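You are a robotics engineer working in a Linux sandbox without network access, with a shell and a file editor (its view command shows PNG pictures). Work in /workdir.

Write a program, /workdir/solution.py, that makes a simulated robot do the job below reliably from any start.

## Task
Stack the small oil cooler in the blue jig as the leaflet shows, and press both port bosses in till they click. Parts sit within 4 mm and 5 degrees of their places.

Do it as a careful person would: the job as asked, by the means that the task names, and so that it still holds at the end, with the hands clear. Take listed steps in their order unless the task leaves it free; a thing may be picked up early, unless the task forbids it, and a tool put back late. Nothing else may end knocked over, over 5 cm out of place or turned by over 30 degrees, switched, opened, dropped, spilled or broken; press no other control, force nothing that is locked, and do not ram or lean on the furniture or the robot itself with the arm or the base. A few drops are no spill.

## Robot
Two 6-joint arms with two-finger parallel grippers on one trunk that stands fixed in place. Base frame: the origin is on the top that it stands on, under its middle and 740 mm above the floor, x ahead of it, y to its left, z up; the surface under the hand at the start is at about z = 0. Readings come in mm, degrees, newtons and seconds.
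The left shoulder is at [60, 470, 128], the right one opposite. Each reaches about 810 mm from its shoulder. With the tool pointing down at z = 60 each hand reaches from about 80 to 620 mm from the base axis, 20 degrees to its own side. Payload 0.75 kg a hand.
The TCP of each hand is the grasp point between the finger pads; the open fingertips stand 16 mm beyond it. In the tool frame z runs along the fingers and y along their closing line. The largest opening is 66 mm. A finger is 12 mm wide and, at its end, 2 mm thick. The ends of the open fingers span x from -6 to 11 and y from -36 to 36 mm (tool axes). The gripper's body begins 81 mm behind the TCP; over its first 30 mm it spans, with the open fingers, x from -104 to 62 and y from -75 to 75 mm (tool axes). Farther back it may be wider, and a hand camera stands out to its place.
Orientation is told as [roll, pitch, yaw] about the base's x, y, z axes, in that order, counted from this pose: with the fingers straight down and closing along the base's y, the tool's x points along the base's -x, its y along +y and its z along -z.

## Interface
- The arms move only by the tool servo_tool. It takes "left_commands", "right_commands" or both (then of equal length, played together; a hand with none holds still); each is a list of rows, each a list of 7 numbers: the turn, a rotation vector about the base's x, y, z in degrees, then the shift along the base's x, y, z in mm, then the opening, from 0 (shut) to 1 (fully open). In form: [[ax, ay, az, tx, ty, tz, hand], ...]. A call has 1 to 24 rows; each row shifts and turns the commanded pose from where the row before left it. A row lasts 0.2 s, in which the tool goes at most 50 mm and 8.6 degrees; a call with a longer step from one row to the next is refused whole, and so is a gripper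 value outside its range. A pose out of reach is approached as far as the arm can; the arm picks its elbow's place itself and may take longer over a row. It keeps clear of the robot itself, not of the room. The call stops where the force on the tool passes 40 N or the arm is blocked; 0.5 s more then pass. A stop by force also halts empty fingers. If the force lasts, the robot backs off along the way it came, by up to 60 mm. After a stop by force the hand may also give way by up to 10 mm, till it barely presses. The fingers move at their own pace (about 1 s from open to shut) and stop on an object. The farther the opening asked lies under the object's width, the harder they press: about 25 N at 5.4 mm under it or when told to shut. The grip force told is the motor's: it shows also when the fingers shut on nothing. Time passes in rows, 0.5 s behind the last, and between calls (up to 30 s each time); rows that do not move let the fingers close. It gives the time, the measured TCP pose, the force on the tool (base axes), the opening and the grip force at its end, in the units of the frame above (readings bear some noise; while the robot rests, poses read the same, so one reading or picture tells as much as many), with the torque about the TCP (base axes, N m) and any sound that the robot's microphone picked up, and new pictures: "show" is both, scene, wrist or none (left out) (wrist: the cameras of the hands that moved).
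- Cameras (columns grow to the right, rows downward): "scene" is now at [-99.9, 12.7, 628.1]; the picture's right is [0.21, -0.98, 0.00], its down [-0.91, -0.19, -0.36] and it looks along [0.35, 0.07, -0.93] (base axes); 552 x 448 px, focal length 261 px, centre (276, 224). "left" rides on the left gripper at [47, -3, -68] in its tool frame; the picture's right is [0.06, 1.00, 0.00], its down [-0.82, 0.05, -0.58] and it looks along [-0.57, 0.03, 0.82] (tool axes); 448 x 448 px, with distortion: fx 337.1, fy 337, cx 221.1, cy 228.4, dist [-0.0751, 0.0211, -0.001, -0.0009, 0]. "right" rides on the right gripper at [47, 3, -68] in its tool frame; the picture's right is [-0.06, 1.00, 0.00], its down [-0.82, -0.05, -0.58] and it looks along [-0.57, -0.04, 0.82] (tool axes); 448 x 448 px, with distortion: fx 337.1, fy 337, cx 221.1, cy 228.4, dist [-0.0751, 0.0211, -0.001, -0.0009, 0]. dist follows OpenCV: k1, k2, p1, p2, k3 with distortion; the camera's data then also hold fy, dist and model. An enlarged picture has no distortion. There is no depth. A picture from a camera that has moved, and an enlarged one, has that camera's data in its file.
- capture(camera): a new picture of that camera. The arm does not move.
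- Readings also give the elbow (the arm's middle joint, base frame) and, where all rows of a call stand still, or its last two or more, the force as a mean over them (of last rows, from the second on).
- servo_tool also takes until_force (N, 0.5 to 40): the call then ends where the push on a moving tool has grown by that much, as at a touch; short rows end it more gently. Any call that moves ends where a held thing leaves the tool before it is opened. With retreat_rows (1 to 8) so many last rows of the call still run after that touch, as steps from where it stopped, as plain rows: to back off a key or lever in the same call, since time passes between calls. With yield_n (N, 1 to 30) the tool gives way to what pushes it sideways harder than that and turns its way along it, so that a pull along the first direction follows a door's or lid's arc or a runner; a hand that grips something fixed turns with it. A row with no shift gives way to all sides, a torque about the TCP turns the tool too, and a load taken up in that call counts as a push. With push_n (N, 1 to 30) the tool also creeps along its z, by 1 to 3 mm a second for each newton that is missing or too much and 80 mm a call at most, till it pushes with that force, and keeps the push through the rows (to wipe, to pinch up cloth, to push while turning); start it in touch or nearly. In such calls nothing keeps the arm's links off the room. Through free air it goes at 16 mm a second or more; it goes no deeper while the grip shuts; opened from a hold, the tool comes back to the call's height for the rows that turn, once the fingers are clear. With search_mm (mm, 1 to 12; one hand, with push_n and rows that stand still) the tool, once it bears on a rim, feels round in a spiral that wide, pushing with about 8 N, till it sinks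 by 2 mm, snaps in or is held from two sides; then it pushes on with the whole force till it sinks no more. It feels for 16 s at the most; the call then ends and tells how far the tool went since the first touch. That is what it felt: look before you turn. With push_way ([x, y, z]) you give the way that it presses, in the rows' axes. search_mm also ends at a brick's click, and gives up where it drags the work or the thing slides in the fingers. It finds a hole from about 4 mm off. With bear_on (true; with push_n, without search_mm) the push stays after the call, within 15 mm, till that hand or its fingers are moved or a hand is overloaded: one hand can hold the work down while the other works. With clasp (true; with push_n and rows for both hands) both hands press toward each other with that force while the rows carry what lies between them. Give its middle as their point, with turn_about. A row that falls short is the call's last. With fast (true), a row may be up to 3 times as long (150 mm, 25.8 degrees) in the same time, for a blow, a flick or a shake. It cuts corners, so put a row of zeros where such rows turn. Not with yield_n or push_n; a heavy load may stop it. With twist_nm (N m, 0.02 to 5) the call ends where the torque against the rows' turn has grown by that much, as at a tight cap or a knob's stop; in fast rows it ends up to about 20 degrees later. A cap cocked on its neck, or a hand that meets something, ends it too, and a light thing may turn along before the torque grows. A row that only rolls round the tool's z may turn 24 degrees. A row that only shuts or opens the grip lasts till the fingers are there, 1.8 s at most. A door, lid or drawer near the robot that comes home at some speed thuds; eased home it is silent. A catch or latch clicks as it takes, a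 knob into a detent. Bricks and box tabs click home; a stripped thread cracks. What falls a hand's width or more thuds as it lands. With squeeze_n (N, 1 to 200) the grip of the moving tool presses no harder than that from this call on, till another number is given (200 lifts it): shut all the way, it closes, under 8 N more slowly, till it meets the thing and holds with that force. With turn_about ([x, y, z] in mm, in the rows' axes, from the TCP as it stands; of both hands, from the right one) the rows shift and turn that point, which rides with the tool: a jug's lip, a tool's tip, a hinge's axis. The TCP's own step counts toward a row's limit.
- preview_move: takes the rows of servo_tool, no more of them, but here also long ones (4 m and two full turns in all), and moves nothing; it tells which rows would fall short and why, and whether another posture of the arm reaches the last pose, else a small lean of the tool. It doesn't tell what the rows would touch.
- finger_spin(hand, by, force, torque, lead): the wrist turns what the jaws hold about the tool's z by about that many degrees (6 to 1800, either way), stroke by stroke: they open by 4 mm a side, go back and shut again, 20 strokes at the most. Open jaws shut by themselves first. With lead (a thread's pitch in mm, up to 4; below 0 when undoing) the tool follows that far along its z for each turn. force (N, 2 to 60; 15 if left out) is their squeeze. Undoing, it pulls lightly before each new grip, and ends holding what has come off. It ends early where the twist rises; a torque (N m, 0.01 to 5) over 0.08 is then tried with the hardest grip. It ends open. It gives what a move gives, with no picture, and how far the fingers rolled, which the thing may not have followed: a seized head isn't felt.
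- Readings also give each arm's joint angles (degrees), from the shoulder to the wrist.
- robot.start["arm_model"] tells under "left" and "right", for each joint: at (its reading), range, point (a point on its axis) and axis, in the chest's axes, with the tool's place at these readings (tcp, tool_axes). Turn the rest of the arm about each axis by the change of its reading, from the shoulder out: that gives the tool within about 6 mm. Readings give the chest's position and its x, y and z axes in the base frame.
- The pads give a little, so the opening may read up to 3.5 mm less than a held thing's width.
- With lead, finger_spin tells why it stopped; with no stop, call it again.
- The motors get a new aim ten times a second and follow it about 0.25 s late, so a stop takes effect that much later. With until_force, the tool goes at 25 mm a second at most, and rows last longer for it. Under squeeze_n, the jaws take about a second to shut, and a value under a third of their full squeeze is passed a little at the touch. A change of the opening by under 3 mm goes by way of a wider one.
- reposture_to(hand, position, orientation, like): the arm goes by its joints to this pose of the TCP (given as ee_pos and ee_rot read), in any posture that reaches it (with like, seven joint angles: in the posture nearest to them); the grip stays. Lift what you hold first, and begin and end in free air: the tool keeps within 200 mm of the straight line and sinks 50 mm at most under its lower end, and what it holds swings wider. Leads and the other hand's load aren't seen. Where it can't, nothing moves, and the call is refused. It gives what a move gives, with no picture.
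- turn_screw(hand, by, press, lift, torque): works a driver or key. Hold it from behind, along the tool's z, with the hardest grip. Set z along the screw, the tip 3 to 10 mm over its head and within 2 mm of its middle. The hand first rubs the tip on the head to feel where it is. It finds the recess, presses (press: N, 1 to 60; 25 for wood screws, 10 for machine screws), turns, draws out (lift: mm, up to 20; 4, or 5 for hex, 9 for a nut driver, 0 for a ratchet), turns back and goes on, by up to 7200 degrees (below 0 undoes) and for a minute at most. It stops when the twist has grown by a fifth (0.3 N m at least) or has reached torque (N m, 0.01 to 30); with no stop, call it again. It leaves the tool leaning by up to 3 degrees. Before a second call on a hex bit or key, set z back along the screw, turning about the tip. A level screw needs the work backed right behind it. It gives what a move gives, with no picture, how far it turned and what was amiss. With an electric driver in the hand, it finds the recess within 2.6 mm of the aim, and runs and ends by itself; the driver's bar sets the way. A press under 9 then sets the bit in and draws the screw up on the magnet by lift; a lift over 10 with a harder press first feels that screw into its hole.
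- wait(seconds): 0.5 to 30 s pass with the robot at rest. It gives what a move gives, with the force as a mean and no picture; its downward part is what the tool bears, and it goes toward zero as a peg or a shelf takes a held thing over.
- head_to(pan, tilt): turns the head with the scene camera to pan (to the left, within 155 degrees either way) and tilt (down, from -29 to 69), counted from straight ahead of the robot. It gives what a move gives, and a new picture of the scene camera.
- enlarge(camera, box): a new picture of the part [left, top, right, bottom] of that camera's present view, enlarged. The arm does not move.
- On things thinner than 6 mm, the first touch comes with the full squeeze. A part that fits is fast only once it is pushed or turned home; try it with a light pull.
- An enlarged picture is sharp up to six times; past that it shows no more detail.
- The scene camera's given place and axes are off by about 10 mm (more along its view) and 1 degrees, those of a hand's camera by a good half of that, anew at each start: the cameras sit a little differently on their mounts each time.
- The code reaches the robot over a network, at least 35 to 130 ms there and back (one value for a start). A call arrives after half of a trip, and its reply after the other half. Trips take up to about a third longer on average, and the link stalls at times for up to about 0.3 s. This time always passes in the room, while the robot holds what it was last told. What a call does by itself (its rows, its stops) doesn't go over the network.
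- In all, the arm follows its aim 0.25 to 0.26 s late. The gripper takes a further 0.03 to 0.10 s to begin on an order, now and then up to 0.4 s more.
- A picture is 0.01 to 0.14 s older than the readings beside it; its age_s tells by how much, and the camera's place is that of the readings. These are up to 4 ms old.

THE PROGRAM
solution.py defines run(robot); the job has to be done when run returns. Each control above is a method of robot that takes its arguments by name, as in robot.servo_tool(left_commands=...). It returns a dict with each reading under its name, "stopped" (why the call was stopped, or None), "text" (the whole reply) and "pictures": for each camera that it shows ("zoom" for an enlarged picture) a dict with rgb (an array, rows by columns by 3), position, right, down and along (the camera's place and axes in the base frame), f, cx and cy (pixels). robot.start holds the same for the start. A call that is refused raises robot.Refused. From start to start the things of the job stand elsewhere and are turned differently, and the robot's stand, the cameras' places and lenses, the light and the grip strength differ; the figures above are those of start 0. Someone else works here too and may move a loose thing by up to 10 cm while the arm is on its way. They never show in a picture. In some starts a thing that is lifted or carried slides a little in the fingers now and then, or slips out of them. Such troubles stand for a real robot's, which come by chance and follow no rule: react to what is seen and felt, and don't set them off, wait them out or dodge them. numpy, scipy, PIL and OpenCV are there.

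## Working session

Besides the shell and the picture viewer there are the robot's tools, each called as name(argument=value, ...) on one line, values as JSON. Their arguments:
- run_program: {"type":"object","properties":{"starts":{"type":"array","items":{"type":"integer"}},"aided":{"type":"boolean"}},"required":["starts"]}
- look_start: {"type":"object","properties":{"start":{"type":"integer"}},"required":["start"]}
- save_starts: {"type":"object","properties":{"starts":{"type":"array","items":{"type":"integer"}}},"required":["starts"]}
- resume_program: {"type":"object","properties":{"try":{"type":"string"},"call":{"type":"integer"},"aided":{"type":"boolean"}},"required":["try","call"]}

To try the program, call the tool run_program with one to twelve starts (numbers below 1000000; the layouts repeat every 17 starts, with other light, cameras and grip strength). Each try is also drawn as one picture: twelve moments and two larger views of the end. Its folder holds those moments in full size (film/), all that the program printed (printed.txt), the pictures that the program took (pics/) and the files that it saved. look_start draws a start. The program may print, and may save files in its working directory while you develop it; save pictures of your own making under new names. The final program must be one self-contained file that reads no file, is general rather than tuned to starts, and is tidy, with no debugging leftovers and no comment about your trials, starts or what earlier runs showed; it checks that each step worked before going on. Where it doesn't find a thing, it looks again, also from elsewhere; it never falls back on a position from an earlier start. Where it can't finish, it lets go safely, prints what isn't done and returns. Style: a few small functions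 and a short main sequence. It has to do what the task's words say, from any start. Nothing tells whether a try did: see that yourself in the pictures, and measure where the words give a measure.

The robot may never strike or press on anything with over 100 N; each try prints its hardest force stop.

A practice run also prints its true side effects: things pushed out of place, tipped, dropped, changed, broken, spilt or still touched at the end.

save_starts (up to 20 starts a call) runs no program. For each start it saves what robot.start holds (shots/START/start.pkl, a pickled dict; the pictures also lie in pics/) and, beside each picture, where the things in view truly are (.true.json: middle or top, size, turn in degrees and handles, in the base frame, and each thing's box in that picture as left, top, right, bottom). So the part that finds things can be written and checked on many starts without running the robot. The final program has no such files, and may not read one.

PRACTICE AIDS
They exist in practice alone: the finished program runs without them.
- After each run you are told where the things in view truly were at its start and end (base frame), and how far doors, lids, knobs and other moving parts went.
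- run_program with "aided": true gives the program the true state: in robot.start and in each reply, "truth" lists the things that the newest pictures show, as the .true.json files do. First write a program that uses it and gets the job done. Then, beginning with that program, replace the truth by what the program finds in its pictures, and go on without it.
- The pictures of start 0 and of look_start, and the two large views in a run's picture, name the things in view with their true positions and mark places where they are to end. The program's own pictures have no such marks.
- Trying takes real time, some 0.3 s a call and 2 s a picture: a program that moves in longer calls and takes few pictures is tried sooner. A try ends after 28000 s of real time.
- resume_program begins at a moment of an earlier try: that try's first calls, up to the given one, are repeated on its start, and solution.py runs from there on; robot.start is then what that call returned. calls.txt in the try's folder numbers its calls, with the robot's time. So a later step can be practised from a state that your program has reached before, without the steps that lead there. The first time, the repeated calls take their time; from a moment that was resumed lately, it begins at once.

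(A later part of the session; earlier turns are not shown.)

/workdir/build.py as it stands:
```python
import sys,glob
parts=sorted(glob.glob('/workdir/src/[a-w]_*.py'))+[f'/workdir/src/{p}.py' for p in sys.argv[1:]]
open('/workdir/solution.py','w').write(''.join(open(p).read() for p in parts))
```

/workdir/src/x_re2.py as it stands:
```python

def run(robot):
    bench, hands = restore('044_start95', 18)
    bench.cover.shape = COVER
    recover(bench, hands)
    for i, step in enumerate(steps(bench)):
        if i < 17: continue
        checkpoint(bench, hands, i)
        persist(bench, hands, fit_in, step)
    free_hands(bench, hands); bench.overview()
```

resume_program(try="044_start95", call=682)

```text
start 95: the program ran to its end; ended at 1163 s after 128 calls; force stops 0; side effects: none; picture: runs/045_start95/film.png
truly, at the start (base frame, mm): lower tank middle [21.0, 197.0, 15.0], turned -155.0 degrees; flat tube middle [216.0, 393.0, 64.0], turned -100.0 degrees; flat tube middle [211.0, 364.0, 64.0], turned -100.0 degrees; flat tube middle [206.0, 334.0, 64.0], turned -100.0 degrees; flat tube middle [200.0, 305.0, 64.0], turned -100.0 degrees; flat tube middle [195.0, 275.0, 64.0], turned -100.0 degrees; flat tube middle [190.0, 246.0, 64.0], turned -100.0 degrees; side plate middle [221.0, 421.0, 64.0], turned -100.0 degrees; side plate middle [184.0, 214.0, 64.0], turned -100.0 degrees; fin strip middle [192.0, -178.0, 46.0], turned -96.0 degrees; fin strip middle [189.0, -208.0, 46.0], turned -96.0 degrees; fin strip middle [185.0, -238.0, 46.0], turned -96.0 degrees; fin strip middle [182.0, -268.0, 46.0], turned -96.0 degrees; fin strip middle [179.0, -297.0, 46.0], turned -96.0 degrees; fin strip middle [176.0, -327.0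, 46.0], turned -96.0 degrees; fin strip middle [172.0, -357.0, 46.0], turned -96.0 degrees
truly, at the end (base frame, mm): lower tank middle [120.0, -1.0, 25.0], turned -90.0 degrees; flat tube middle [120.0, 28.0, 76.0], turned 90.0 degrees; flat tube middle [120.0, 9.0, 76.0], turned -90.0 degrees; flat tube middle [120.0, -10.0, 76.0], turned -90.0 degrees; flat tube middle [120.0, -29.0, 76.0], turned -90.0 degrees; flat tube middle [120.0, -48.0, 76.0], turned -90.0 degrees; side plate middle [119.0, -65.0, 76.0], turned -90.0 degrees; fin strip middle [121.0, 57.0, 80.0], turned -90.0 degrees; fin strip middle [119.0, 37.0, 80.0], turned -90.0 degrees; fin strip middle [121.0, 19.0, 80.0], turned -90.0 degrees; fin strip middle [120.0, -1.0, 80.0], turned -90.0 degrees; fin strip middle [120.0, -20.0, 80.0], turned -90.0 degrees; fin strip middle [120.0, -39.0, 80.0], turned 90.0 degrees; fin strip middle [120.0, -58.0, 80.0], turned 90.0 degrees; header plate middle [119.0, 0.0, 127.0], turned 90.0 degrees; upper tank middle [120.0, 0.0, 144.0], turned -91.0 degrees
```

```bash
cd /workdir && grep -v scan runs/045_start95/log.txt | cut -c1-200 | head -70
```

```text
8 stances [87. 76. 50. 53.]
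9 stances [88. 65. 46. 54.]
9 recovered [array([ 20.9, 291.9,  -0.4]), array([ 79.8, 329.1,  -0.5])]
9 checkpoint 17
11 == upper tank left 0.0 [ 0.  0. 18.] 0 180 152.00040665052893
16   fit001 fit_group 0.79 [ 1.4 -1.5  3.  -0.6 -1.4 -1. ] [0.5 0.2 0.6 0.4 0.6 0.3]
19 gripped t 1016.9 gap 46.7 F [-1.0, 6.0, 0.1] fix [-0.1 -6.7 -2.1] [-0.9  2.5 -1.1] 
20 lifted t 1019.5 gap 46.7 F [-1.5, 5.6, -4.8] fix [-0.1 -6.7 -2.1] [-0.9  2.5 -1.1] 
21   fit002 see_held 0.7 [-0.4 -0.6  0.2  0.2 -0.5  0. ] [0.4 0.2 0.5 0.9 0.6 0.3]
23 over t 1022.0 gap 46.7 F [-0.3, -2.6, -2.6] err [ 1.7  0.  -1.  -0.2  0.  -0.3] fix [-0.1 -6.7 -2.1] [-0.9  2.5 -1.1] 
24   fit003 see_held 0.6 [-0. -0. -0.  0.  0. -0.] [0.3 0.2 0.4 0.5 0.5 0.2]
24   fit004 see_held 0.6 [-0.  -0.  -0.   0.1  0.  -0. ] [0.4 0.2 0.5 0.9 0.6 0.3]
24   fit005 see_held 0.6 [-0.  -0.  -0.   0.1  0.  -0. ] [0.4 0.2 0.5 0.9 0.6 0.3]
26   fit006 see_held 0.62 [-0. -0. -0.  0. -0. -0.] [0.3 0.2 0.4 0.5 0.5 0.3]
26   fit007 fit_group 0.0 [0. 0. 0. 0. 0. 0.] [4.  4.  3.  1.2 1.2 1.5]
27   fit008 measure 0.89 [ 0.1 -1.   2.1  0.1 -0.2 -0.2] [0.5 0.9 1.6 0.9 1.1 0.6]
27   fit009 fit_group 0.67 [-0.2  0.2 -0.  -0.   0.   0.1] [1.1 0.3 0.1 0.1 0.1 0.3]
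27 first t 1024.2 gap 46.7 F [1.0, -8.3, 1.7] err [ 0.2 -0.2 -0.2  0.1 -0.2 -0.2] fix [-1.5 -6.   0.1] [-1.   2.3 -1.3] 
30   fit010 see_held 0.61 [-0. -0. -0.  0.  0. -0.] [0.3 0.2 0.4 0.5 0.5 0.3]
30   fit011 fit_group 0.0 [0. 0. 0. 0. 0. 0.] [1.2 1.2 1.  0.4 0.4 0.4]
31   fit012 measure 0.88 [ 0.1  0.3  0.4 -0.  -0.  -0. ] [0.4 0.6 0.9 0.6 0.6 0.3]
31   fit013 fit_group 0.67 [-0. -0.  0. -0.  0.  0.] [1.2 0.4 0.1 0.1 0.1 0.3]
31 hover t 1028.5 gap 46.7 F [0.3, 0.6, -3.9] err [-0.2  0.5  0.6  0.2 -0.2 -0.1] fix [-1.  -6.   0.4] [-0.9  2.2 -1.3] 
32 lowered -8 t 1031.2 gap 46.7 F [1.1, -4.6, 7.8] err [ 1.4  0.3 -0.6  0.2 -0.9 -0.1] fix [-1.  -6.   0.4] [-0.9  2.2 -1.3] 
33 lowered -2 t 1033.0 gap 46.7 F [-0.4, 4.9, -3.9] err [-0.8 -0.2  1.   0.2 -0.3 -0.1] fix [-1.  -6.   0.4] [-0.9  2.2 -1.3] 
38   fit014 shows 0.89 [-0.5 -0.6  0.1 -0.   0.3 -0.6] [0.4 0.4 0.5 0.5 0.8 0.4]
38 upper tank placed 1 [-0.5 -0.6  0.1 -0.   0.3 -0.6]
38 checkpoint 18
40 == boss 1 left 0.0 [ 0.  0. 17.] 0 340 177.9995374356306
44   fit015 visit 0.92 [-6.   4.8  9.   0.7  0.9  0. ] 
48   fit016 fit_group 0.77 [ 2.3 -0.5 -5.6 -0.1 -0.1  0.1] [0.6 0.3 1.5 0.9 0.9 2. ]
51 gripped t 1060.8 gap 25.6 F [-0.5, -1.6, 5.8] fix [-1.2 -4.7 -3.1] [-0.4  1.5 -1.4] 
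52 lifted t 1063.4 gap 25.6 F [1.3, 0.4, -2.9] fix [-1.2 -4.7 -3.1] [-0.4  1.5 -1.4] 
53   fit017 see_held 0.79 [ 0.8  0.  -2.  -0.1  0.4 -0. ] [0.6 0.2 0.9 0.9 1.7 1. ]
55 over t 1068.8 gap 25.6 F [-1.0, 3.3, -2.3] err [-0.5  0.   5.3  0.1 -0.2 -0. ] fix [-1.  -6.   0.4] [-0.9  2.2 -1.3] 
56   fit018 see_held 0.84 [ 0.2 -0.  -0.3 -0.   0.  -0. ] [0.4 0.2 0.7 0.5 0.9 0.5]
60   fit019 see_held 0.83 [ 0.1 -0.  -0.2 -0.   0.  -0. ] [0.5 0.2 0.7 0.5 0.9 0.5]
60   fit020 fit_group 0.84 [-0.9  0.6 -1.1 -0.1  0.2  0.8] [0.4 0.4 1.1 1.2 1.1 0.4]
60 first t 1072.1 gap 25.6 F [-0.5, 7.8, -3.4] err [21.9 -2.8  1.3  0.  -0.2 -0.8] fix [-1.9 -5.5  1.5] [-0.9  2.  -2.1] 
64   fit021 see_held 0.85 [ 0.  -0.  -0.1 -0.   0.  -0. ] [0.4 0.2 0.7 0.5 0.9 0.5]
64   fit022 fit_group 0.66 [-0.8 -0.4 -0.  -0.1  0.1 -0. ] [0.8 0.4 0.7 0.4 0.4 0.3]
64 hover t 1076.1 gap 25.6 F [0.2, -0.8, -1.4] err [ 0.7 -0.1  1.2 -0.1 -0.4  0.1] fix [-1.9 -6.   1.6] [-0.9  1.9 -2.1] 
65 lowered 2.5 t 1077.9 gap 25.6 F [-0.6, 1.1, 1.5] err [ 0.9 -0.1  2.6  0.  -0.1 -0.1] fix [-1.9 -6.   1.6] [-0.9  1.9 -2.1] 
66 !! heard: snap
66 lowered 0 t 1079.3 gap 25.1 F [-0.5, -2.9, -1.6] err [ 0.3  0.5  2.5 -0.1 -0.2  0.1] fix [-1.9 -6.   1.6] [-0.9  1.9 -2.1] snap
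72   fit023 shows 0.91 [-0.4  0.8  0.  -0.  -0.   0. ] [0.5 0.4 0.5 0.5 0.9 1. ]
72 boss 1 placed 1 [-0.4  0.8  0.  -0.  -0.   0. ]
72 checkpoint 19
74 == boss 2 left -10.0 [ 0.  0. 17.] 0 140 195.9995374356306
78   fit024 visit 0.94 [-4.9  1.4 10.   0.4  0.5  0. ] 
82   fit025 fit_group 0.84 [ 2.8 -0.1 -4.3  0.  -0.2  0. ] [0.4 0.2 1.5 0.9 0.9 1.9]
85 gripped t 1106.6 gap 25.9 F [-0.3, -2.5, 0.7] fix [-0.4 -5.1 -4.6] [-0.4  1.6 -2.1] snap
86 lifted t 1109.2 gap 25.9 F [-0.9, 0.1, -2.5] fix [-0.4 -5.1 -4.6] [-0.4  1.6 -2.1] snap
87   fit026 see_held 0.8 [ 0.8 -0.2 -2.2  0.1  0.3  0. ] [0.5 0.3 1.  1.  1.7 1. ]
90 over t 1116.2 gap 25.9 F [-0.5, -1.1, 0.6] err [ 0.3  0.5 -2.2 -0.7 -2.1  0.6] fix [-1.9 -6.   1.6] [-0.9  1.9 -2.1] 
91   fit027 see_held 0.78 [ 0.3  0.1 -0.3  0.   0.1  0. ] [0.4 0.2 0.7 0.5 0.9 0.5]
94   fit028 see_held 0.74 [ 0.1  0.  -0.2  0.   0.1 -0. ] [0.4 0.2 0.8 0.5 0.9 0.5]
94   fit029 fit_group 0.93 [ 0.8  0.  -0.9  0.  -0.2 -0.5] [0.4 0.4 1.2 1.1 1.1 0.6]
94 first t 1118.3 gap 25.9 F [1.0, -5.8, 1.2] err [24.6 -2.1 -2.7 -0.5 -0.7  1.4] fix [-2.2 -5.6  2.3] [-0.8  1.6 -1.5] 
103   fit030 see_held 0.77 [-0.  -0.  -0.1  0.   0.1 -0. ] [0.4 0.2 0.8 0.5 0.9 0.5]
103   fit031 fit_group 0.91 [ 0.1 -0.1  0.2  0.  -0.  -0.1] [0.9 0.8 0.8 0.4 0.4 0.4]
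103 hover t 1128.9 gap 25.9 F [0.2, -2.1, -0.5] err [-0.8 -0.1 -0.1  0.   0.   0. ] fix [-2.3 -5.4  2. ] [-0.8  1.6 -1.5] 
104 lowered 2.5 t 1131.1 gap 25.9 F [0.3, -4.7, 3.1] err [-2.8 -2.2  7.6 -0.7  0.8  0.1] fix [-2.3 -5.4  2. ] [-0.8  1.6 -1.5] 
105 lowered 2.5 t 1132.7 gap 25.9 F [0.0, 6.0, 1.4] err [-1.1 -1.5  7.4 -0.5  0.7  0.2] fix [-2.3 -5.4  2. ] [-0.8  1.6 -1.5] 
106 lowered 2.5 t 1134.1 gap 25.7 F [-0.1, 2.9, -0.5] err [-0.9 -0.9  7.8 -0.5  0.4  0.2] fix [-2.3 -5.4  2. ] [-0.8  1.6 -1.5] 
109   fit032 see_held 0.77 [ 0.1 -0.  -0.3  0.   0.1 -0. ] [0.4 0.2 0.9 0.5 1.8 0.5]
109   fit033 fit_group 0.93 [-0.2  0.2 -0.5  0.1 -0.2 -0. ] [0.4 0.5 1.2 1.2 1.1 0.6]
109 first t 1136.1 gap 25.7 F [0.4, -1.3, -0.6] err [20.3  0.   1.9 -0.3  0.6  0.2] fix [-1.8 -4.6  2.4] [-0.7  1.4 -1.5] 
113   fit034 see_held 0.79 [-0.   0.1  0.1  0.   0.   0. ] [0.4 0.2 0.7 0.5 0.9 0.5]
113   fit035 fit_group 0.92 [ 0.  -0.1  0.2  0.  -0.  -0. ] [0.9 0.8 0.8 0.4 0.4 0.4]
```

View /workdir/runs/045_start95/film.png

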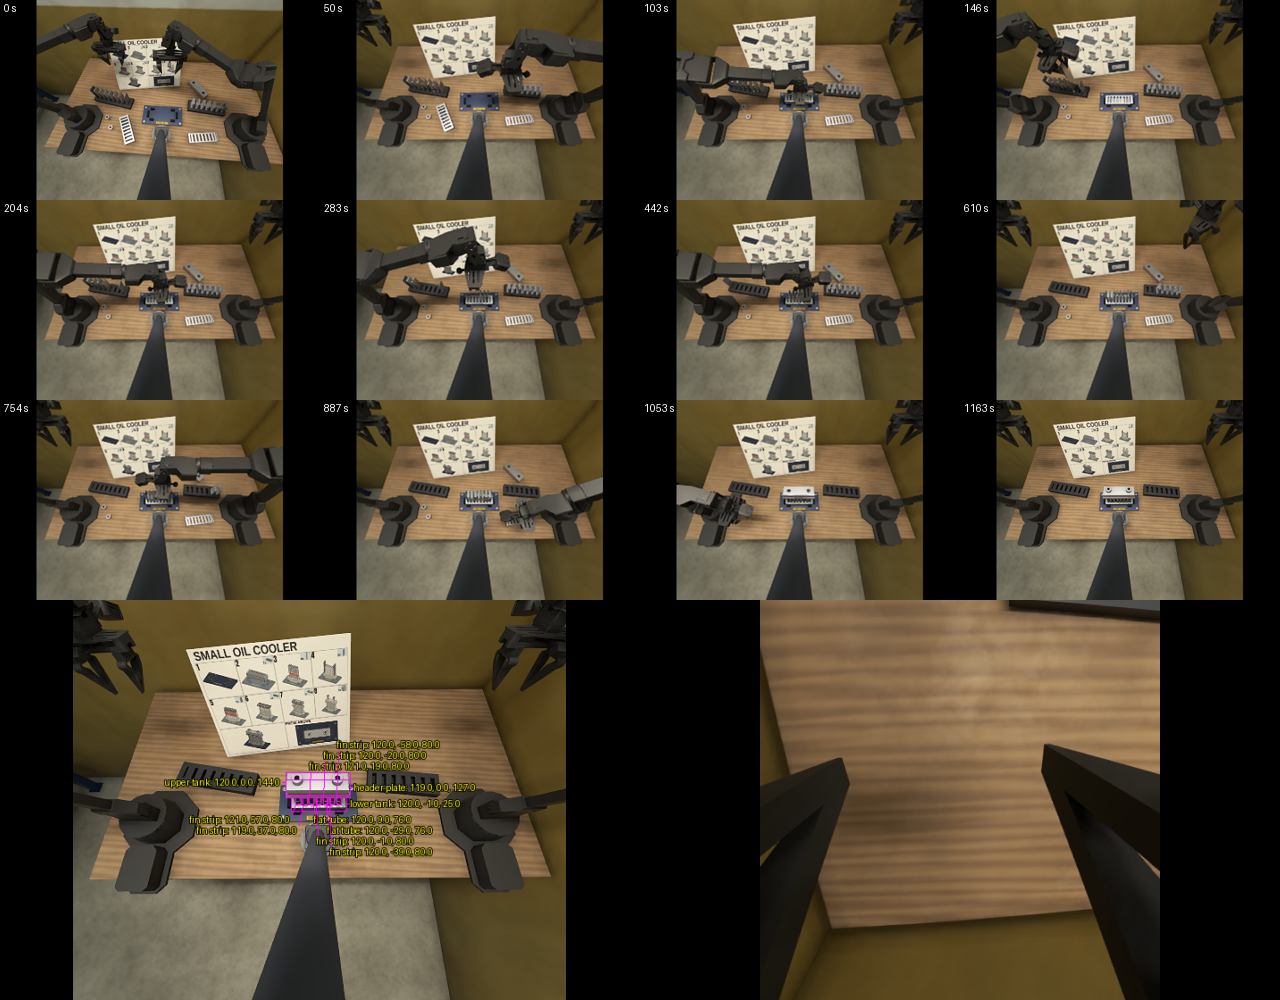

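```bash
cd /workdir && rm src/x_re2.py && python3 build.py x_dbg
```

```text
(no output)
```

run_program(starts=[106,107,108,109,110,111,112,113,114,115,116,117])

```text
start 106: the program ran to its end; ended at 1106 s after 744 calls; force stops 0; side effects: none; picture: runs/046_start106/film.png
truly, at the start (base frame, mm): lower tank middle [47.0, 275.0, 15.0], turned -92.0 degrees; flat tube middle [214.0, 340.0, 64.0], turned -93.0 degrees; flat tube middle [212.0, 310.0, 64.0], turned -93.0 degrees; flat tube middle [211.0, 280.0, 64.0], turned -93.0 degrees; flat tube middle [209.0, 250.0, 64.0], turned -93.0 degrees; flat tube middle [208.0, 220.0, 64.0], turned -93.0 degrees; flat tube middle [206.0, 190.0, 64.0], turned -93.0 degrees; side plate middle [215.0, 368.0, 64.0], turned -93.0 degrees; side plate middle [205.0, 158.0, 64.0], turned -93.0 degrees; fin strip middle [179.0, -243.0, 46.0], turned -78.0 degrees; fin strip middle [185.0, -272.0, 46.0], turned -78.0 degrees; fin strip middle [191.0, -301.0, 46.0], turned -78.0 degrees; fin strip middle [198.0, -331.0, 46.0], turned -78.0 degrees; fin strip middle [204.0, -360.0, 46.0], turned -78.0 degrees; fin strip middle [210.0, -389.0, 46.0], turned -78.0 degrees; fin strip middle [217.0, -419.0, 46.0], turned -78.0 degrees
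truly, at the end (base frame, mm): lower tank middle [120.0, -50.0, 25.0], turned -90.0 degrees; flat tube middle [120.0, -79.0, 76.0], turned -90.0 degrees; flat tube middle [120.0, -60.0, 76.0], turned -90.0 degrees; flat tube middle [120.0, -3.0, 76.0], turned -90.0 degrees; flat tube middle [120.0, -22.0, 76.0], turned -90.0 degrees; flat tube middle [120.0, -41.0, 76.0], turned -90.0 degrees; flat tube middle [120.0, -98.0, 76.0], turned -90.0 degrees; side plate middle [120.0, 14.0, 76.0], turned 89.0 degrees; side plate middle [120.0, -115.0, 76.0], turned -90.0 degrees; fin strip middle [120.0, 6.0, 80.0], turned -90.0 degrees; fin strip middle [120.0, -12.0, 80.0], turned -90.0 degrees; fin strip middle [120.0, -31.0, 80.0], turned -90.0 degrees; fin strip middle [120.0, -50.0, 80.0], turned -90.0 degrees; fin strip middle [120.0, -70.0, 80.0], turned 90.0 degrees; fin strip middle [119.0, -108.0, 80.0], turned -90.0 degrees; fin strip middle [120.0, -88.0, 80.0], turned 90.0 degrees
The cooler is stacked, and both bosses have clicked in.

start 107: the program ran to its end; ended at 1023 s after 735 calls; force stops 0; side effects: none; picture: runs/046_start107/film.png
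truly, at the start (base frame, mm): lower tank middle [19.0, 176.0, 15.0], turned -94.0 degrees; flat tube middle [245.0, 346.0, 64.0], turned -90.0 degrees; flat tube middle [245.0, 316.0, 64.0], turned -90.0 degrees; flat tube middle [245.0, 286.0, 64.0], turned -90.0 degrees; flat tube middle [245.0, 256.0, 64.0], turned -90.0 degrees; flat tube middle [245.0, 226.0, 64.0], turned -90.0 degrees; flat tube middle [245.0, 196.0, 64.0], turned -90.0 degrees; side plate middle [246.0, 374.0, 64.0], turned -90.0 degrees; side plate middle [245.0, 164.0, 64.0], turned -90.0 degrees; fin strip middle [244.0, -212.0, 46.0], turned -70.0 degrees; fin strip middle [254.0, -240.0, 46.0], turned -70.0 degrees; fin strip middle [264.0, -268.0, 46.0], turned -70.0 degrees; fin strip middle [275.0, -296.0, 46.0], turned -70.0 degrees; fin strip middle [285.0, -324.0, 46.0], turned -70.0 degrees; fin strip middle [296.0, -352.0, 46.0], turned -70.0 degrees; fin strip middle [306.0, -380.0, 46.0], turned -70.0 degrees
truly, at the end (base frame, mm): lower tank middle [170.0, 0.0, 25.0], turned -90.0 degrees; flat tube middle [170.0, 47.0, 76.0], turned -90.0 degrees; flat tube middle [170.0, 28.0, 76.0], turned -90.0 degrees; flat tube middle [170.0, 9.0, 76.0], turned -90.0 degrees; flat tube middle [169.0, -10.0, 76.0], turned -90.0 degrees; flat tube middle [169.0, -29.0, 76.0], turned -90.0 degrees; flat tube middle [169.0, -48.0, 76.0], turned -90.0 degrees; side plate middle [169.0, -65.0, 76.0], turned -90.0 degrees; fin strip middle [170.0, 37.0, 80.0], turned -90.0 degrees; fin strip middle [170.0, 18.0, 80.0], turned -90.0 degrees; fin strip middle [168.0, -1.0, 80.0], turned -90.0 degrees; fin strip middle [168.0, -19.0, 80.0], turned -90.0 degrees; fin strip middle [170.0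, -38.0, 80.0], turned -90.0 degrees; fin strip middle [169.0, -57.0, 80.0], turned -90.0 degrees; fin strip middle [171.0, 57.0, 80.0], turned -90.0 degrees; header plate middle [170.0, -1.0, 127.0], turned -90.0 degrees
The cooler is stacked, and both bosses have clicked in.

start 108: the program ran to its end; ended at 1005 s after 730 calls; force stops 0; side effects: none; picture: runs/046_start108/film.png
truly, at the start (base frame, mm): lower tank middle [85.0, 286.0, 15.0], turned -84.0 degrees; flat tube middle [249.0, 332.0, 64.0], turned -103.0 degrees; flat tube middle [243.0, 303.0, 64.0], turned -103.0 degrees; flat tube middle [236.0, 274.0, 64.0], turned -103.0 degrees; flat tube middle [229.0, 244.0, 64.0], turned -103.0 degrees; flat tube middle [223.0, 215.0, 64.0], turned -103.0 degrees; flat tube middle [216.0, 186.0, 64.0], turned -103.0 degrees; side plate middle [255.0, 359.0, 64.0], turned -103.0 degrees; side plate middle [209.0, 155.0, 64.0], turned -103.0 degrees; fin strip middle [227.0, -201.0, 46.0], turned -98.0 degrees; fin strip middle [223.0, -230.0, 46.0], turned -98.0 degrees; fin strip middle [219.0, -260.0, 46.0], turned -98.0 degrees; fin strip middle [215.0, -290.0, 46.0], turned -98.0 degrees; fin strip middle [211.0, -320.0, 46.0], turned -98.0 degrees; fin strip middle [207.0, -349.0, 46.0], turned -98.0 degrees; fin strip middle [203.0, -379.0, 46.0], turned -98.0 degrees
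truly, at the end (base frame, mm): lower tank middle [119.0, -51.0, 25.0], turned -90.0 degrees; flat tube middle [119.0, -79.0, 76.0], turned -90.0 degrees; flat tube middle [119.0, -60.0, 76.0], turned -90.0 degrees; flat tube middle [119.0, -3.0, 76.0], turned -90.0 degrees; flat tube middle [119.0, -22.0, 76.0], turned -90.0 degrees; flat tube middle [120.0, -41.0, 76.0], turned -90.0 degrees; flat tube middle [119.0, -98.0, 76.0], turned -90.0 degrees; side plate middle [119.0, 14.0, 76.0], turned -90.0 degrees; side plate middle [120.0, -115.0, 76.0], turned -90.0 degrees; fin strip middle [120.0, 7.0, 80.0], turned -90.0 degrees; fin strip middle [119.0, -13.0, 80.0], turned -90.0 degrees; fin strip middle [120.0, -32.0, 80.0], turned -90.0 degrees; fin strip middle [119.0, -50.0, 80.0], turned -90.0 degrees; fin strip middle [120.0, -70.0, 80.0], turned -90.0 degrees; fin strip middle [119.0, -89.0, 80.0], turned -90.0 degrees; fin strip middle [120.0, -108.0, 80.0], turned -90.0 degrees
The cooler is stacked, and both bosses have clicked in.

start 109: the program ran to its end; ended at 1065 s after 760 calls; force stops 0; side effects: none; picture: runs/046_start109/film.png
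truly, at the start (base frame, mm): lower tank middle [16.0, 249.0, 15.0], turned -105.0 degrees; flat tube middle [241.0, 416.0, 64.0], turned -85.0 degrees; flat tube middle [244.0, 386.0, 64.0], turned -85.0 degrees; flat tube middle [247.0, 356.0, 64.0], turned -85.0 degrees; flat tube middle [250.0, 326.0, 64.0], turned -85.0 degrees; flat tube middle [252.0, 296.0, 64.0], turned -85.0 degrees; flat tube middle [255.0, 266.0, 64.0], turned -85.0 degrees; side plate middle [238.0, 442.0, 64.0], turned -85.0 degrees; side plate middle [258.0, 235.0, 64.0], turned -85.0 degrees; fin strip middle [299.0, -74.0, 46.0], turned -98.0 degrees; fin strip middle [294.0, -103.0, 46.0], turned -98.0 degrees; fin strip middle [290.0, -133.0, 46.0], turned -98.0 degrees; fin strip middle [286.0, -163.0, 46.0], turned -98.0 degrees; fin strip middle [282.0, -192.0, 46.0], turned -98.0 degrees; fin strip middle [277.0, -222.0, 46.0], turned -98.0 degrees; fin strip middle [273.0, -252.0, 46.0], turned -98.0 degrees
truly, at the end (base frame, mm): lower tank middle [170.0, 49.0, 25.0], turned -90.0 degrees; flat tube middle [170.0, 40.0, 76.0], turned -90.0 degrees; flat tube middle [170.0, 21.0, 76.0], turned -90.0 degrees; flat tube middle [170.0, 2.0, 76.0], turned -90.0 degrees; side plate middle [170.0, -15.0, 76.0], turned -90.0 degrees; fin strip middle [172.0, 107.0, 80.0], turned -90.0 degrees; fin strip middle [170.0, 69.0, 80.0], turned -90.0 degrees; fin strip middle [170.0, 49.0, 80.0], turned -90.0 degrees; fin strip middle [169.0, 31.0, 80.0], turned -90.0 degrees; fin strip middle [169.0, 11.0, 80.0], turned -90.0 degrees; fin strip middle [169.0, -7.0, 80.0], turned -90.0 degrees; fin strip middle [170.0, 88.0, 80.0], turned 90.0 degrees; header plate middle [170.0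, 50.0, 127.0], turned 90.0 degrees; upper tank middle [170.0, 50.0, 144.0], turned -90.0 degrees; port boss middle [170.0, 2.0, 166.0], turned -139.0 degrees; port boss middle [170.0, 98.0, 166.0], turned -130.0 degrees
The cooler is stacked, and both bosses have clicked in.

start 110: the program ran to its end; ended at 1072 s after 733 calls; force stops 0; side effects: none; picture: runs/046_start110/film.png
truly, at the start (base frame, mm): lower tank middle [82.0, 213.0, 15.0], turned -21.0 degrees; flat tube middle [304.0, 291.0, 64.0], turned -92.0 degrees; flat tube middle [303.0, 261.0, 64.0], turned -92.0 degrees; flat tube middle [302.0, 231.0, 64.0], turned -92.0 degrees; flat tube middle [301.0, 201.0, 64.0], turned -92.0 degrees; flat tube middle [299.0, 171.0, 64.0], turned -92.0 degrees; flat tube middle [298.0, 141.0, 64.0], turned -92.0 degrees; side plate middle [305.0, 319.0, 64.0], turned -92.0 degrees; side plate middle [297.0, 109.0, 64.0], turned -92.0 degrees; fin strip middle [317.0, -162.0, 46.0], turned -93.0 degrees; fin strip middle [315.0, -192.0, 46.0], turned -93.0 degrees; fin strip middle [314.0, -222.0, 46.0], turned -93.0 degrees; fin strip middle [313.0, -252.0, 46.0], turned -93.0 degrees; fin strip middle [311.0, -282.0, 46.0], turned -93.0 degrees; fin strip middle [310.0, -312.0, 46.0], turned -93.0 degrees; fin strip middle [308.0, -342.0, 46.0], turned -93.0 degrees
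truly, at the end (base frame, mm): lower tank middle [171.0, -1.0, 25.0], turned -90.0 degrees; flat tube middle [170.0, 47.0, 76.0], turned -90.0 degrees; flat tube middle [170.0, 28.0, 76.0], turned -90.0 degrees; flat tube middle [170.0, 9.0, 76.0], turned -90.0 degrees; flat tube middle [170.0, -10.0, 76.0], turned -90.0 degrees; flat tube middle [170.0, -29.0, 76.0], turned -90.0 degrees; flat tube middle [170.0, -48.0, 76.0], turned -90.0 degrees; side plate middle [171.0, -65.0, 76.0], turned -90.0 degrees; fin strip middle [171.0, 57.0, 80.0], turned 90.0 degrees; fin strip middle [170.0, 38.0, 80.0], turned -90.0 degrees; fin strip middle [170.0, 19.0, 80.0], turned -90.0 degrees; fin strip middle [170.0, 0.0, 80.0], turned -90.0 degrees; fin strip middle [170.0, -19.0, 80.0], turned -90.0 degrees; fin strip middle [171.0, -39.0, 80.0], turned -90.0 degrees; fin strip middle [170.0, -58.0, 80.0], turned -90.0 degrees; header plate middle [170.0, 0.0, 127.0], turned 90.0 degrees
The cooler is stacked, and both bosses have clicked in.

start 111: the program ran to its end; ended at 1064 s after 742 calls; force stops 0; side effects: none; picture: runs/046_start111/film.png
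truly, at the start (base frame, mm): lower tank middle [146.0, 303.0, 15.0], turned -122.0 degrees; flat tube middle [276.0, 361.0, 64.0], turned -77.0 degrees; flat tube middle [283.0, 332.0, 64.0], turned -77.0 degrees; flat tube middle [290.0, 302.0, 64.0], turned -77.0 degrees; flat tube middle [297.0, 273.0, 64.0], turned -77.0 degrees; flat tube middle [303.0, 244.0, 64.0], turned -77.0 degrees; flat tube middle [310.0, 215.0, 64.0], turned -77.0 degrees; side plate middle [270.0, 388.0, 64.0], turned -77.0 degrees; side plate middle [317.0, 183.0, 64.0], turned -77.0 degrees; fin strip middle [303.0, -207.0, 46.0], turned -108.0 degrees; fin strip middle [294.0, -236.0, 46.0], turned -108.0 degrees; fin strip middle [284.0, -265.0, 46.0], turned -108.0 degrees; fin strip middle [275.0, -293.0, 46.0], turned -108.0 degrees; fin strip middle [266.0, -322.0, 46.0], turned -108.0 degrees; fin strip middle [257.0, -350.0, 46.0], turned -108.0 degrees; fin strip middle [247.0, -379.0, 46.0], turned -108.0 degrees
truly, at the end (base frame, mm): lower tank middle [170.0, -1.0, 25.0], turned -90.0 degrees; flat tube middle [170.0, 28.0, 76.0], turned -90.0 degrees; flat tube middle [170.0, 9.0, 76.0], turned -90.0 degrees; flat tube middle [170.0, -10.0, 76.0], turned -90.0 degrees; flat tube middle [170.0, -29.0, 76.0], turned -90.0 degrees; flat tube middle [170.0, -48.0, 76.0], turned -90.0 degrees; side plate middle [170.0, -65.0, 76.0], turned -90.0 degrees; fin strip middle [170.0, 56.0, 80.0], turned 90.0 degrees; fin strip middle [169.0, 37.0, 80.0], turned -90.0 degrees; fin strip middle [169.0, 18.0, 80.0], turned -90.0 degrees; fin strip middle [171.0, -1.0, 80.0], turned -90.0 degrees; fin strip middle [170.0, -20.0, 80.0], turned -90.0 degrees; fin strip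 middle [170.0, -39.0, 80.0], turned -90.0 degrees; fin strip middle [170.0, -58.0, 80.0], turned -90.0 degrees; header plate middle [170.0, -1.0, 127.0], turned -90.0 degrees; upper tank middle [170.0, -2.0, 144.0], turned 90.0 degrees
The cooler is stacked, and both bosses have clicked in.

start 112: the program ran to its end; ended at 1000 s after 712 calls; force stops 0; side effects: none; picture: runs/046_start112/film.png
truly, at the start (base frame, mm): lower tank middle [21.0, 197.0, 15.0], turned -155.0 degrees; flat tube middle [216.0, 393.0, 64.0], turned -100.0 degrees; flat tube middle [211.0, 364.0, 64.0], turned -100.0 degrees; flat tube middle [206.0, 334.0, 64.0], turned -100.0 degrees; flat tube middle [200.0, 305.0, 64.0], turned -100.0 degrees; flat tube middle [195.0, 275.0, 64.0], turned -100.0 degrees; flat tube middle [190.0, 246.0, 64.0], turned -100.0 degrees; side plate middle [221.0, 421.0, 64.0], turned -100.0 degrees; side plate middle [184.0, 214.0, 64.0], turned -100.0 degrees; fin strip middle [192.0, -178.0, 46.0], turned -96.0 degrees; fin strip middle [189.0, -208.0, 46.0], turned -96.0 degrees; fin strip middle [185.0, -238.0, 46.0], turned -96.0 degrees; fin strip middle [182.0, -268.0, 46.0], turned -96.0 degrees; fin strip middle [179.0, -297.0, 46.0], turned -96.0 degrees; fin strip middle [176.0, -327.0, 46.0], turned -96.0 degrees; fin strip middle [172.0, -357.0, 46.0], turned -96.0 degrees
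truly, at the end (base frame, mm): lower tank middle [119.0, -1.0, 25.0], turned -90.0 degrees; flat tube middle [119.0, 28.0, 76.0], turned 90.0 degrees; flat tube middle [120.0, 9.0, 76.0], turned -90.0 degrees; flat tube middle [120.0, -10.0, 76.0], turned -90.0 degrees; flat tube middle [120.0, -29.0, 76.0], turned -90.0 degrees; flat tube middle [120.0, -48.0, 76.0], turned -90.0 degrees; side plate middle [120.0, -65.0, 76.0], turned -90.0 degrees; fin strip middle [120.0, 56.0, 80.0], turned -90.0 degrees; fin strip middle [119.0, 38.0, 80.0], turned -90.0 degrees; fin strip middle [119.0, 19.0, 80.0], turned -90.0 degrees; fin strip middle [120.0, 0.0, 80.0], turned -90.0 degrees; fin strip middle [120.0, -19.0, 80.0], turned -90.0 degrees; fin strip middle [119.0, -38.0, 80.0], turned 90.0 degrees; fin strip middle [121.0, -57.0, 80.0], turned 90.0 degrees; header plate middle [120.0, 0.0, 127.0], turned 90.0 degrees; upper tank middle [120.0, -1.0, 144.0], turned -90.0 degrees
The cooler is stacked, and both bosses have clicked in.

start 113: the program ran to its end; ended at 1047 s after 752 calls; force stops 0; side effects: none; picture: runs/046_start113/film.png
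truly, at the start (base frame, mm): lower tank middle [58.0, 283.0, 15.0], turned -164.0 degrees; flat tube middle [209.0, 366.0, 64.0], turned -89.0 degrees; flat tube middle [209.0, 336.0, 64.0], turned -89.0 degrees; flat tube middle [209.0, 306.0, 64.0], turned -89.0 degrees; flat tube middle [210.0, 276.0, 64.0], turned -89.0 degrees; flat tube middle [210.0, 246.0, 64.0], turned -89.0 degrees; flat tube middle [210.0, 216.0, 64.0], turned -89.0 degrees; side plate middle [208.0, 394.0, 64.0], turned -89.0 degrees; side plate middle [211.0, 184.0, 64.0], turned -89.0 degrees; fin strip middle [232.0, -198.0, 46.0], turned -101.0 degrees; fin strip middle [226.0, -228.0, 46.0], turned -101.0 degrees; fin strip middle [220.0, -257.0, 46.0], turned -101.0 degrees; fin strip middle [214.0, -286.0, 46.0], turned -101.0 degrees; fin strip middle [208.0, -316.0, 46.0], turned -101.0 degrees; fin strip middle [203.0, -345.0, 46.0], turned -101.0 degrees; fin strip middle [197.0, -375.0, 46.0], turned -101.0 degrees
truly, at the end (base frame, mm): lower tank middle [120.0, 0.0, 25.0], turned -90.0 degrees; flat tube middle [120.0, 48.0, 76.0], turned -90.0 degrees; flat tube middle [120.0, 29.0, 76.0], turned -90.0 degrees; flat tube middle [120.0, 10.0, 76.0], turned -90.0 degrees; flat tube middle [120.0, -9.0, 76.0], turned -90.0 degrees; flat tube middle [120.0, -28.0, 76.0], turned -90.0 degrees; flat tube middle [120.0, -47.0, 76.0], turned -90.0 degrees; side plate middle [120.0, -64.0, 76.0], turned -90.0 degrees; fin strip middle [119.0, 58.0, 80.0], turned -90.0 degrees; fin strip middle [120.0, 39.0, 80.0], turned -90.0 degrees; fin strip middle [119.0, 20.0, 80.0], turned -90.0 degrees; fin strip middle [121.0, 0.0, 80.0], turned -90.0 degrees; fin strip middle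 [120.0, -19.0, 80.0], turned -90.0 degrees; fin strip middle [120.0, -37.0, 80.0], turned -90.0 degrees; fin strip middle [119.0, -56.0, 80.0], turned 90.0 degrees; header plate middle [120.0, 0.0, 127.0], turned 90.0 degrees
The cooler is stacked, and both bosses have clicked in.

start 114: the program ran to its end; ended at 1129 s after 778 calls; force stops 0; side effects: none; picture: runs/046_start114/film.png
truly, at the start (base frame, mm): lower tank middle [272.0, -16.0, 15.0], turned 89.0 degrees; flat tube middle [243.0, 397.0, 64.0], turned -99.0 degrees; flat tube middle [239.0, 367.0, 64.0], turned -99.0 degrees; flat tube middle [234.0, 338.0, 64.0], turned -99.0 degrees; flat tube middle [230.0, 308.0, 64.0], turned -99.0 degrees; flat tube middle [225.0, 279.0, 64.0], turned -99.0 degrees; flat tube middle [220.0, 249.0, 64.0], turned -99.0 degrees; side plate middle [248.0, 425.0, 64.0], turned -99.0 degrees; side plate middle [216.0, 217.0, 64.0], turned -99.0 degrees; fin strip middle [270.0, -162.0, 46.0], turned -105.0 degrees; fin strip middle [262.0, -191.0, 46.0], turned -105.0 degrees; fin strip middle [254.0, -220.0, 46.0], turned -105.0 degrees; fin strip middle [247.0, -249.0, 46.0], turned -105.0 degrees; fin strip middle [239.0, -278.0, 46.0], turned -105.0 degrees; fin strip middle [231.0, -307.0, 46.0], turned -105.0 degrees; fin strip middle [223.0, -336.0, 46.0], turned -105.0 degrees
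truly, at the end (base frame, mm): lower tank middle [170.0, 0.0, 25.0], turned 90.0 degrees; flat tube middle [170.0, 28.0, 76.0], turned -90.0 degrees; flat tube middle [170.0, 9.0, 76.0], turned -90.0 degrees; flat tube middle [170.0, -10.0, 76.0], turned -90.0 degrees; flat tube middle [170.0, -29.0, 76.0], turned -90.0 degrees; flat tube middle [170.0, -48.0, 76.0], turned -90.0 degrees; side plate middle [170.0, -65.0, 76.0], turned -90.0 degrees; fin strip middle [170.0, 57.0, 80.0], turned -90.0 degrees; fin strip middle [171.0, 38.0, 80.0], turned -90.0 degrees; fin strip middle [170.0, 19.0, 80.0], turned -90.0 degrees; fin strip middle [170.0, -1.0, 80.0], turned -90.0 degrees; fin strip middle [170.0, -20.0, 80.0], turned -90.0 degrees; fin strip middle [170.0, -39.0, 80.0], turned -90.0 degrees; fin strip middle [170.0, -58.0, 80.0], turned -90.0 degrees; header plate middle [169.0, -1.0, 127.0], turned -90.0 degrees; upper tank middle [169.0, 0.0, 144.0], turned 90.0 degrees
The cooler is stacked, and both bosses have clicked in.

start 115: the program ran to its end; ended at 1138 s after 844 calls; force stops 0; side effects: none; picture: runs/046_start115/film.png
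truly, at the start (base frame, mm): lower tank middle [47.0, 171.0, 15.0], turned -78.0 degrees; flat tube middle [174.0, 221.0, 64.0], turned -60.0 degrees; flat tube middle [189.0, 195.0, 64.0], turned -60.0 degrees; flat tube middle [204.0, 169.0, 64.0], turned -60.0 degrees; flat tube middle [219.0, 143.0, 64.0], turned -60.0 degrees; flat tube middle [234.0, 117.0, 64.0], turned -60.0 degrees; flat tube middle [249.0, 91.0, 64.0], turned -60.0 degrees; side plate middle [160.0, 245.0, 64.0], turned -60.0 degrees; side plate middle [265.0, 63.0, 64.0], turned -60.0 degrees; fin strip middle [224.0, -254.0, 46.0], turned -85.0 degrees; fin strip middle [227.0, -284.0, 46.0], turned -85.0 degrees; fin strip middle [229.0, -314.0, 46.0], turned -85.0 degrees; fin strip middle [232.0, -343.0, 46.0], turned -85.0 degrees; fin strip middle [234.0, -373.0, 46.0], turned -85.0 degrees; fin strip middle [237.0, -403.0, 46.0], turned -85.0 degrees; fin strip middle [240.0, -433.0, 46.0], turned -85.0 degrees
truly, at the end (base frame, mm): lower tank middle [120.0, -50.0, 25.0], turned -90.0 degrees; flat tube middle [119.0, -78.0, 76.0], turned -90.0 degrees; flat tube middle [119.0, -59.0, 76.0], turned -90.0 degrees; flat tube middle [119.0, -2.0, 76.0], turned -90.0 degrees; flat tube middle [119.0, -21.0, 76.0], turned -90.0 degrees; flat tube middle [119.0, -40.0, 76.0], turned -90.0 degrees; flat tube middle [119.0, -97.0, 76.0], turned -90.0 degrees; side plate middle [119.0, 15.0, 76.0], turned -90.0 degrees; side plate middle [119.0, -114.0, 76.0], turned -90.0 degrees; fin strip middle [120.0, 8.0, 80.0], turned -90.0 degrees; fin strip middle [121.0, -11.0, 80.0], turned -90.0 degrees; fin strip middle [119.0, -30.0, 80.0], turned -90.0 degrees; fin strip middle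 [120.0, -50.0, 80.0], turned -90.0 degrees; fin strip middle [119.0, -68.0, 80.0], turned -90.0 degrees; fin strip middle [120.0, -88.0, 80.0], turned -90.0 degrees; fin strip middle [118.0, -107.0, 80.0], turned -90.0 degrees
The cooler is stacked, and both bosses have clicked in.

start 116: the program ran to its end; ended at 605 s after 436 calls; force stops 0; side effects: none; picture: runs/046_start116/film.png
truly, at the start (base frame, mm): lower tank middle [119.0, 310.0, 15.0], turned 74.0 degrees; flat tube middle [306.0, 195.0, 64.0], turned -91.0 degrees; flat tube middle [305.0, 165.0, 64.0], turned -91.0 degrees; flat tube middle [304.0, 135.0, 64.0], turned -91.0 degrees; flat tube middle [304.0, 105.0, 64.0], turned -91.0 degrees; flat tube middle [303.0, 75.0, 64.0], turned -91.0 degrees; flat tube middle [302.0, 45.0, 64.0], turned -91.0 degrees; side plate middle [307.0, 223.0, 64.0], turned -91.0 degrees; side plate middle [301.0, 13.0, 64.0], turned -91.0 degrees; fin strip middle [245.0, -290.0, 46.0], turned -90.0 degrees; fin strip middle [245.0, -320.0, 46.0], turned -90.0 degrees; fin strip middle [245.0, -350.0, 46.0], turned -90.0 degrees; fin strip middle [245.0, -380.0, 46.0], turned -90.0 degrees; fin strip middle [245.0, -410.0, 46.0], turned -90.0 degrees; fin strip middle [245.0, -440.0, 46.0], turned -90.0 degrees; fin strip middle [245.0, -470.0, 46.0], turned -90.0 degrees
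truly, at the end (base frame, mm): lower tank middle [170.0, -99.0, 25.0], turned -90.0 degrees; flat tube middle [170.0, -147.0, 76.0], turned -90.0 degrees; flat tube middle [170.0, -109.0, 76.0], turned -90.0 degrees; flat tube middle [169.0, -52.0, 76.0], turned -90.0 degrees; flat tube middle [170.0, -71.0, 76.0], turned -90.0 degrees; flat tube middle [170.0, -90.0, 76.0], turned -90.0 degrees; flat tube middle [170.0, -128.0, 76.0], turned -90.0 degrees; side plate middle [307.0, 222.0, 64.0], turned -91.0 degrees; side plate middle [256.0, -163.0, 2.0], turned 4.0 degrees; fin strip middle [245.0, -290.0, 46.0], turned -90.0 degrees; fin strip middle [245.0, -320.0, 46.0], turned -90.0 degrees; fin strip middle [245.0, -350.0, 46.0], turned -90.0 degrees; fin strip middle [245.0, -380.0, 46.0], turned -90.0 degrees; fin strip middle [245.0, -410.0, 46.0], turned -90.0 degrees; fin strip middle [245.0, -440.0, 46.0], turned -90.0 degrees; fin strip middle [245.0, -470.0, 46.0], turned -90.0 degrees
Not finished: the side plate 1 has fallen. Not in place: header plate, upper tank, boss 1, boss 2, side plate 1, side plate 2, fin strip 1, fin strip 2, fin strip 3, fin strip 4, fin strip 5, fin strip 6, fin strip 7.

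start 117: the program ran to its end; ended at 995 s after 724 calls; force stops 0; side effects: none; picture: runs/046_start117/film.png
truly, at the start (base frame, mm): lower tank middle [93.0, 170.0, 15.0], turned -146.0 degrees; flat tube middle [301.0, 382.0, 64.0], turned -86.0 degrees; flat tube middle [303.0, 352.0, 64.0], turned -86.0 degrees; flat tube middle [305.0, 322.0, 64.0], turned -86.0 degrees; flat tube middle [307.0, 292.0, 64.0], turned -86.0 degrees; flat tube middle [309.0, 262.0, 64.0], turned -86.0 degrees; flat tube middle [311.0, 232.0, 64.0], turned -86.0 degrees; side plate middle [299.0, 409.0, 64.0], turned -86.0 degrees; side plate middle [313.0, 200.0, 64.0], turned -86.0 degrees; fin strip middle [267.0, -176.0, 46.0], turned -77.0 degrees; fin strip middle [274.0, -206.0, 46.0], turned -77.0 degrees; fin strip middle [280.0, -235.0, 46.0], turned -77.0 degrees; fin strip middle [287.0, -264.0, 46.0], turned -77.0 degrees; fin strip middle [293.0, -293.0, 46.0], turned -77.0 degrees; fin strip middle [300.0, -323.0, 46.0], turned -77.0 degrees; fin strip middle [306.0, -352.0, 46.0], turned -77.0 degrees
truly, at the end (base frame, mm): lower tank middle [169.0, 1.0, 25.0], turned -90.0 degrees; flat tube middle [169.0, 48.0, 76.0], turned -90.0 degrees; flat tube middle [169.0, 29.0, 76.0], turned -90.0 degrees; flat tube middle [169.0, 10.0, 76.0], turned -90.0 degrees; flat tube middle [169.0, -9.0, 76.0], turned -90.0 degrees; flat tube middle [169.0, -28.0, 76.0], turned -90.0 degrees; flat tube middle [169.0, -47.0, 76.0], turned -90.0 degrees; side plate middle [170.0, -64.0, 76.0], turned -90.0 degrees; fin strip middle [169.0, 58.0, 80.0], turned -90.0 degrees; fin strip middle [168.0, 39.0, 80.0], turned -90.0 degrees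; fin strip middle [169.0, 20.0, 80.0], turned -90.0 degrees; fin strip middle [169.0, 1.0, 80.0], turned -90.0 degrees; fin strip middle [169.0, -18.0, 80.0], turned -90.0 degrees; fin strip middle [168.0, -37.0, 80.0], turned -90.0 degrees; fin strip middle [168.0, -56.0, 80.0], turned -90.0 degrees; header plate middle [169.0, 1.0, 127.0], turned 90.0 degrees
The cooler is stacked, and both bosses have clicked in.
```

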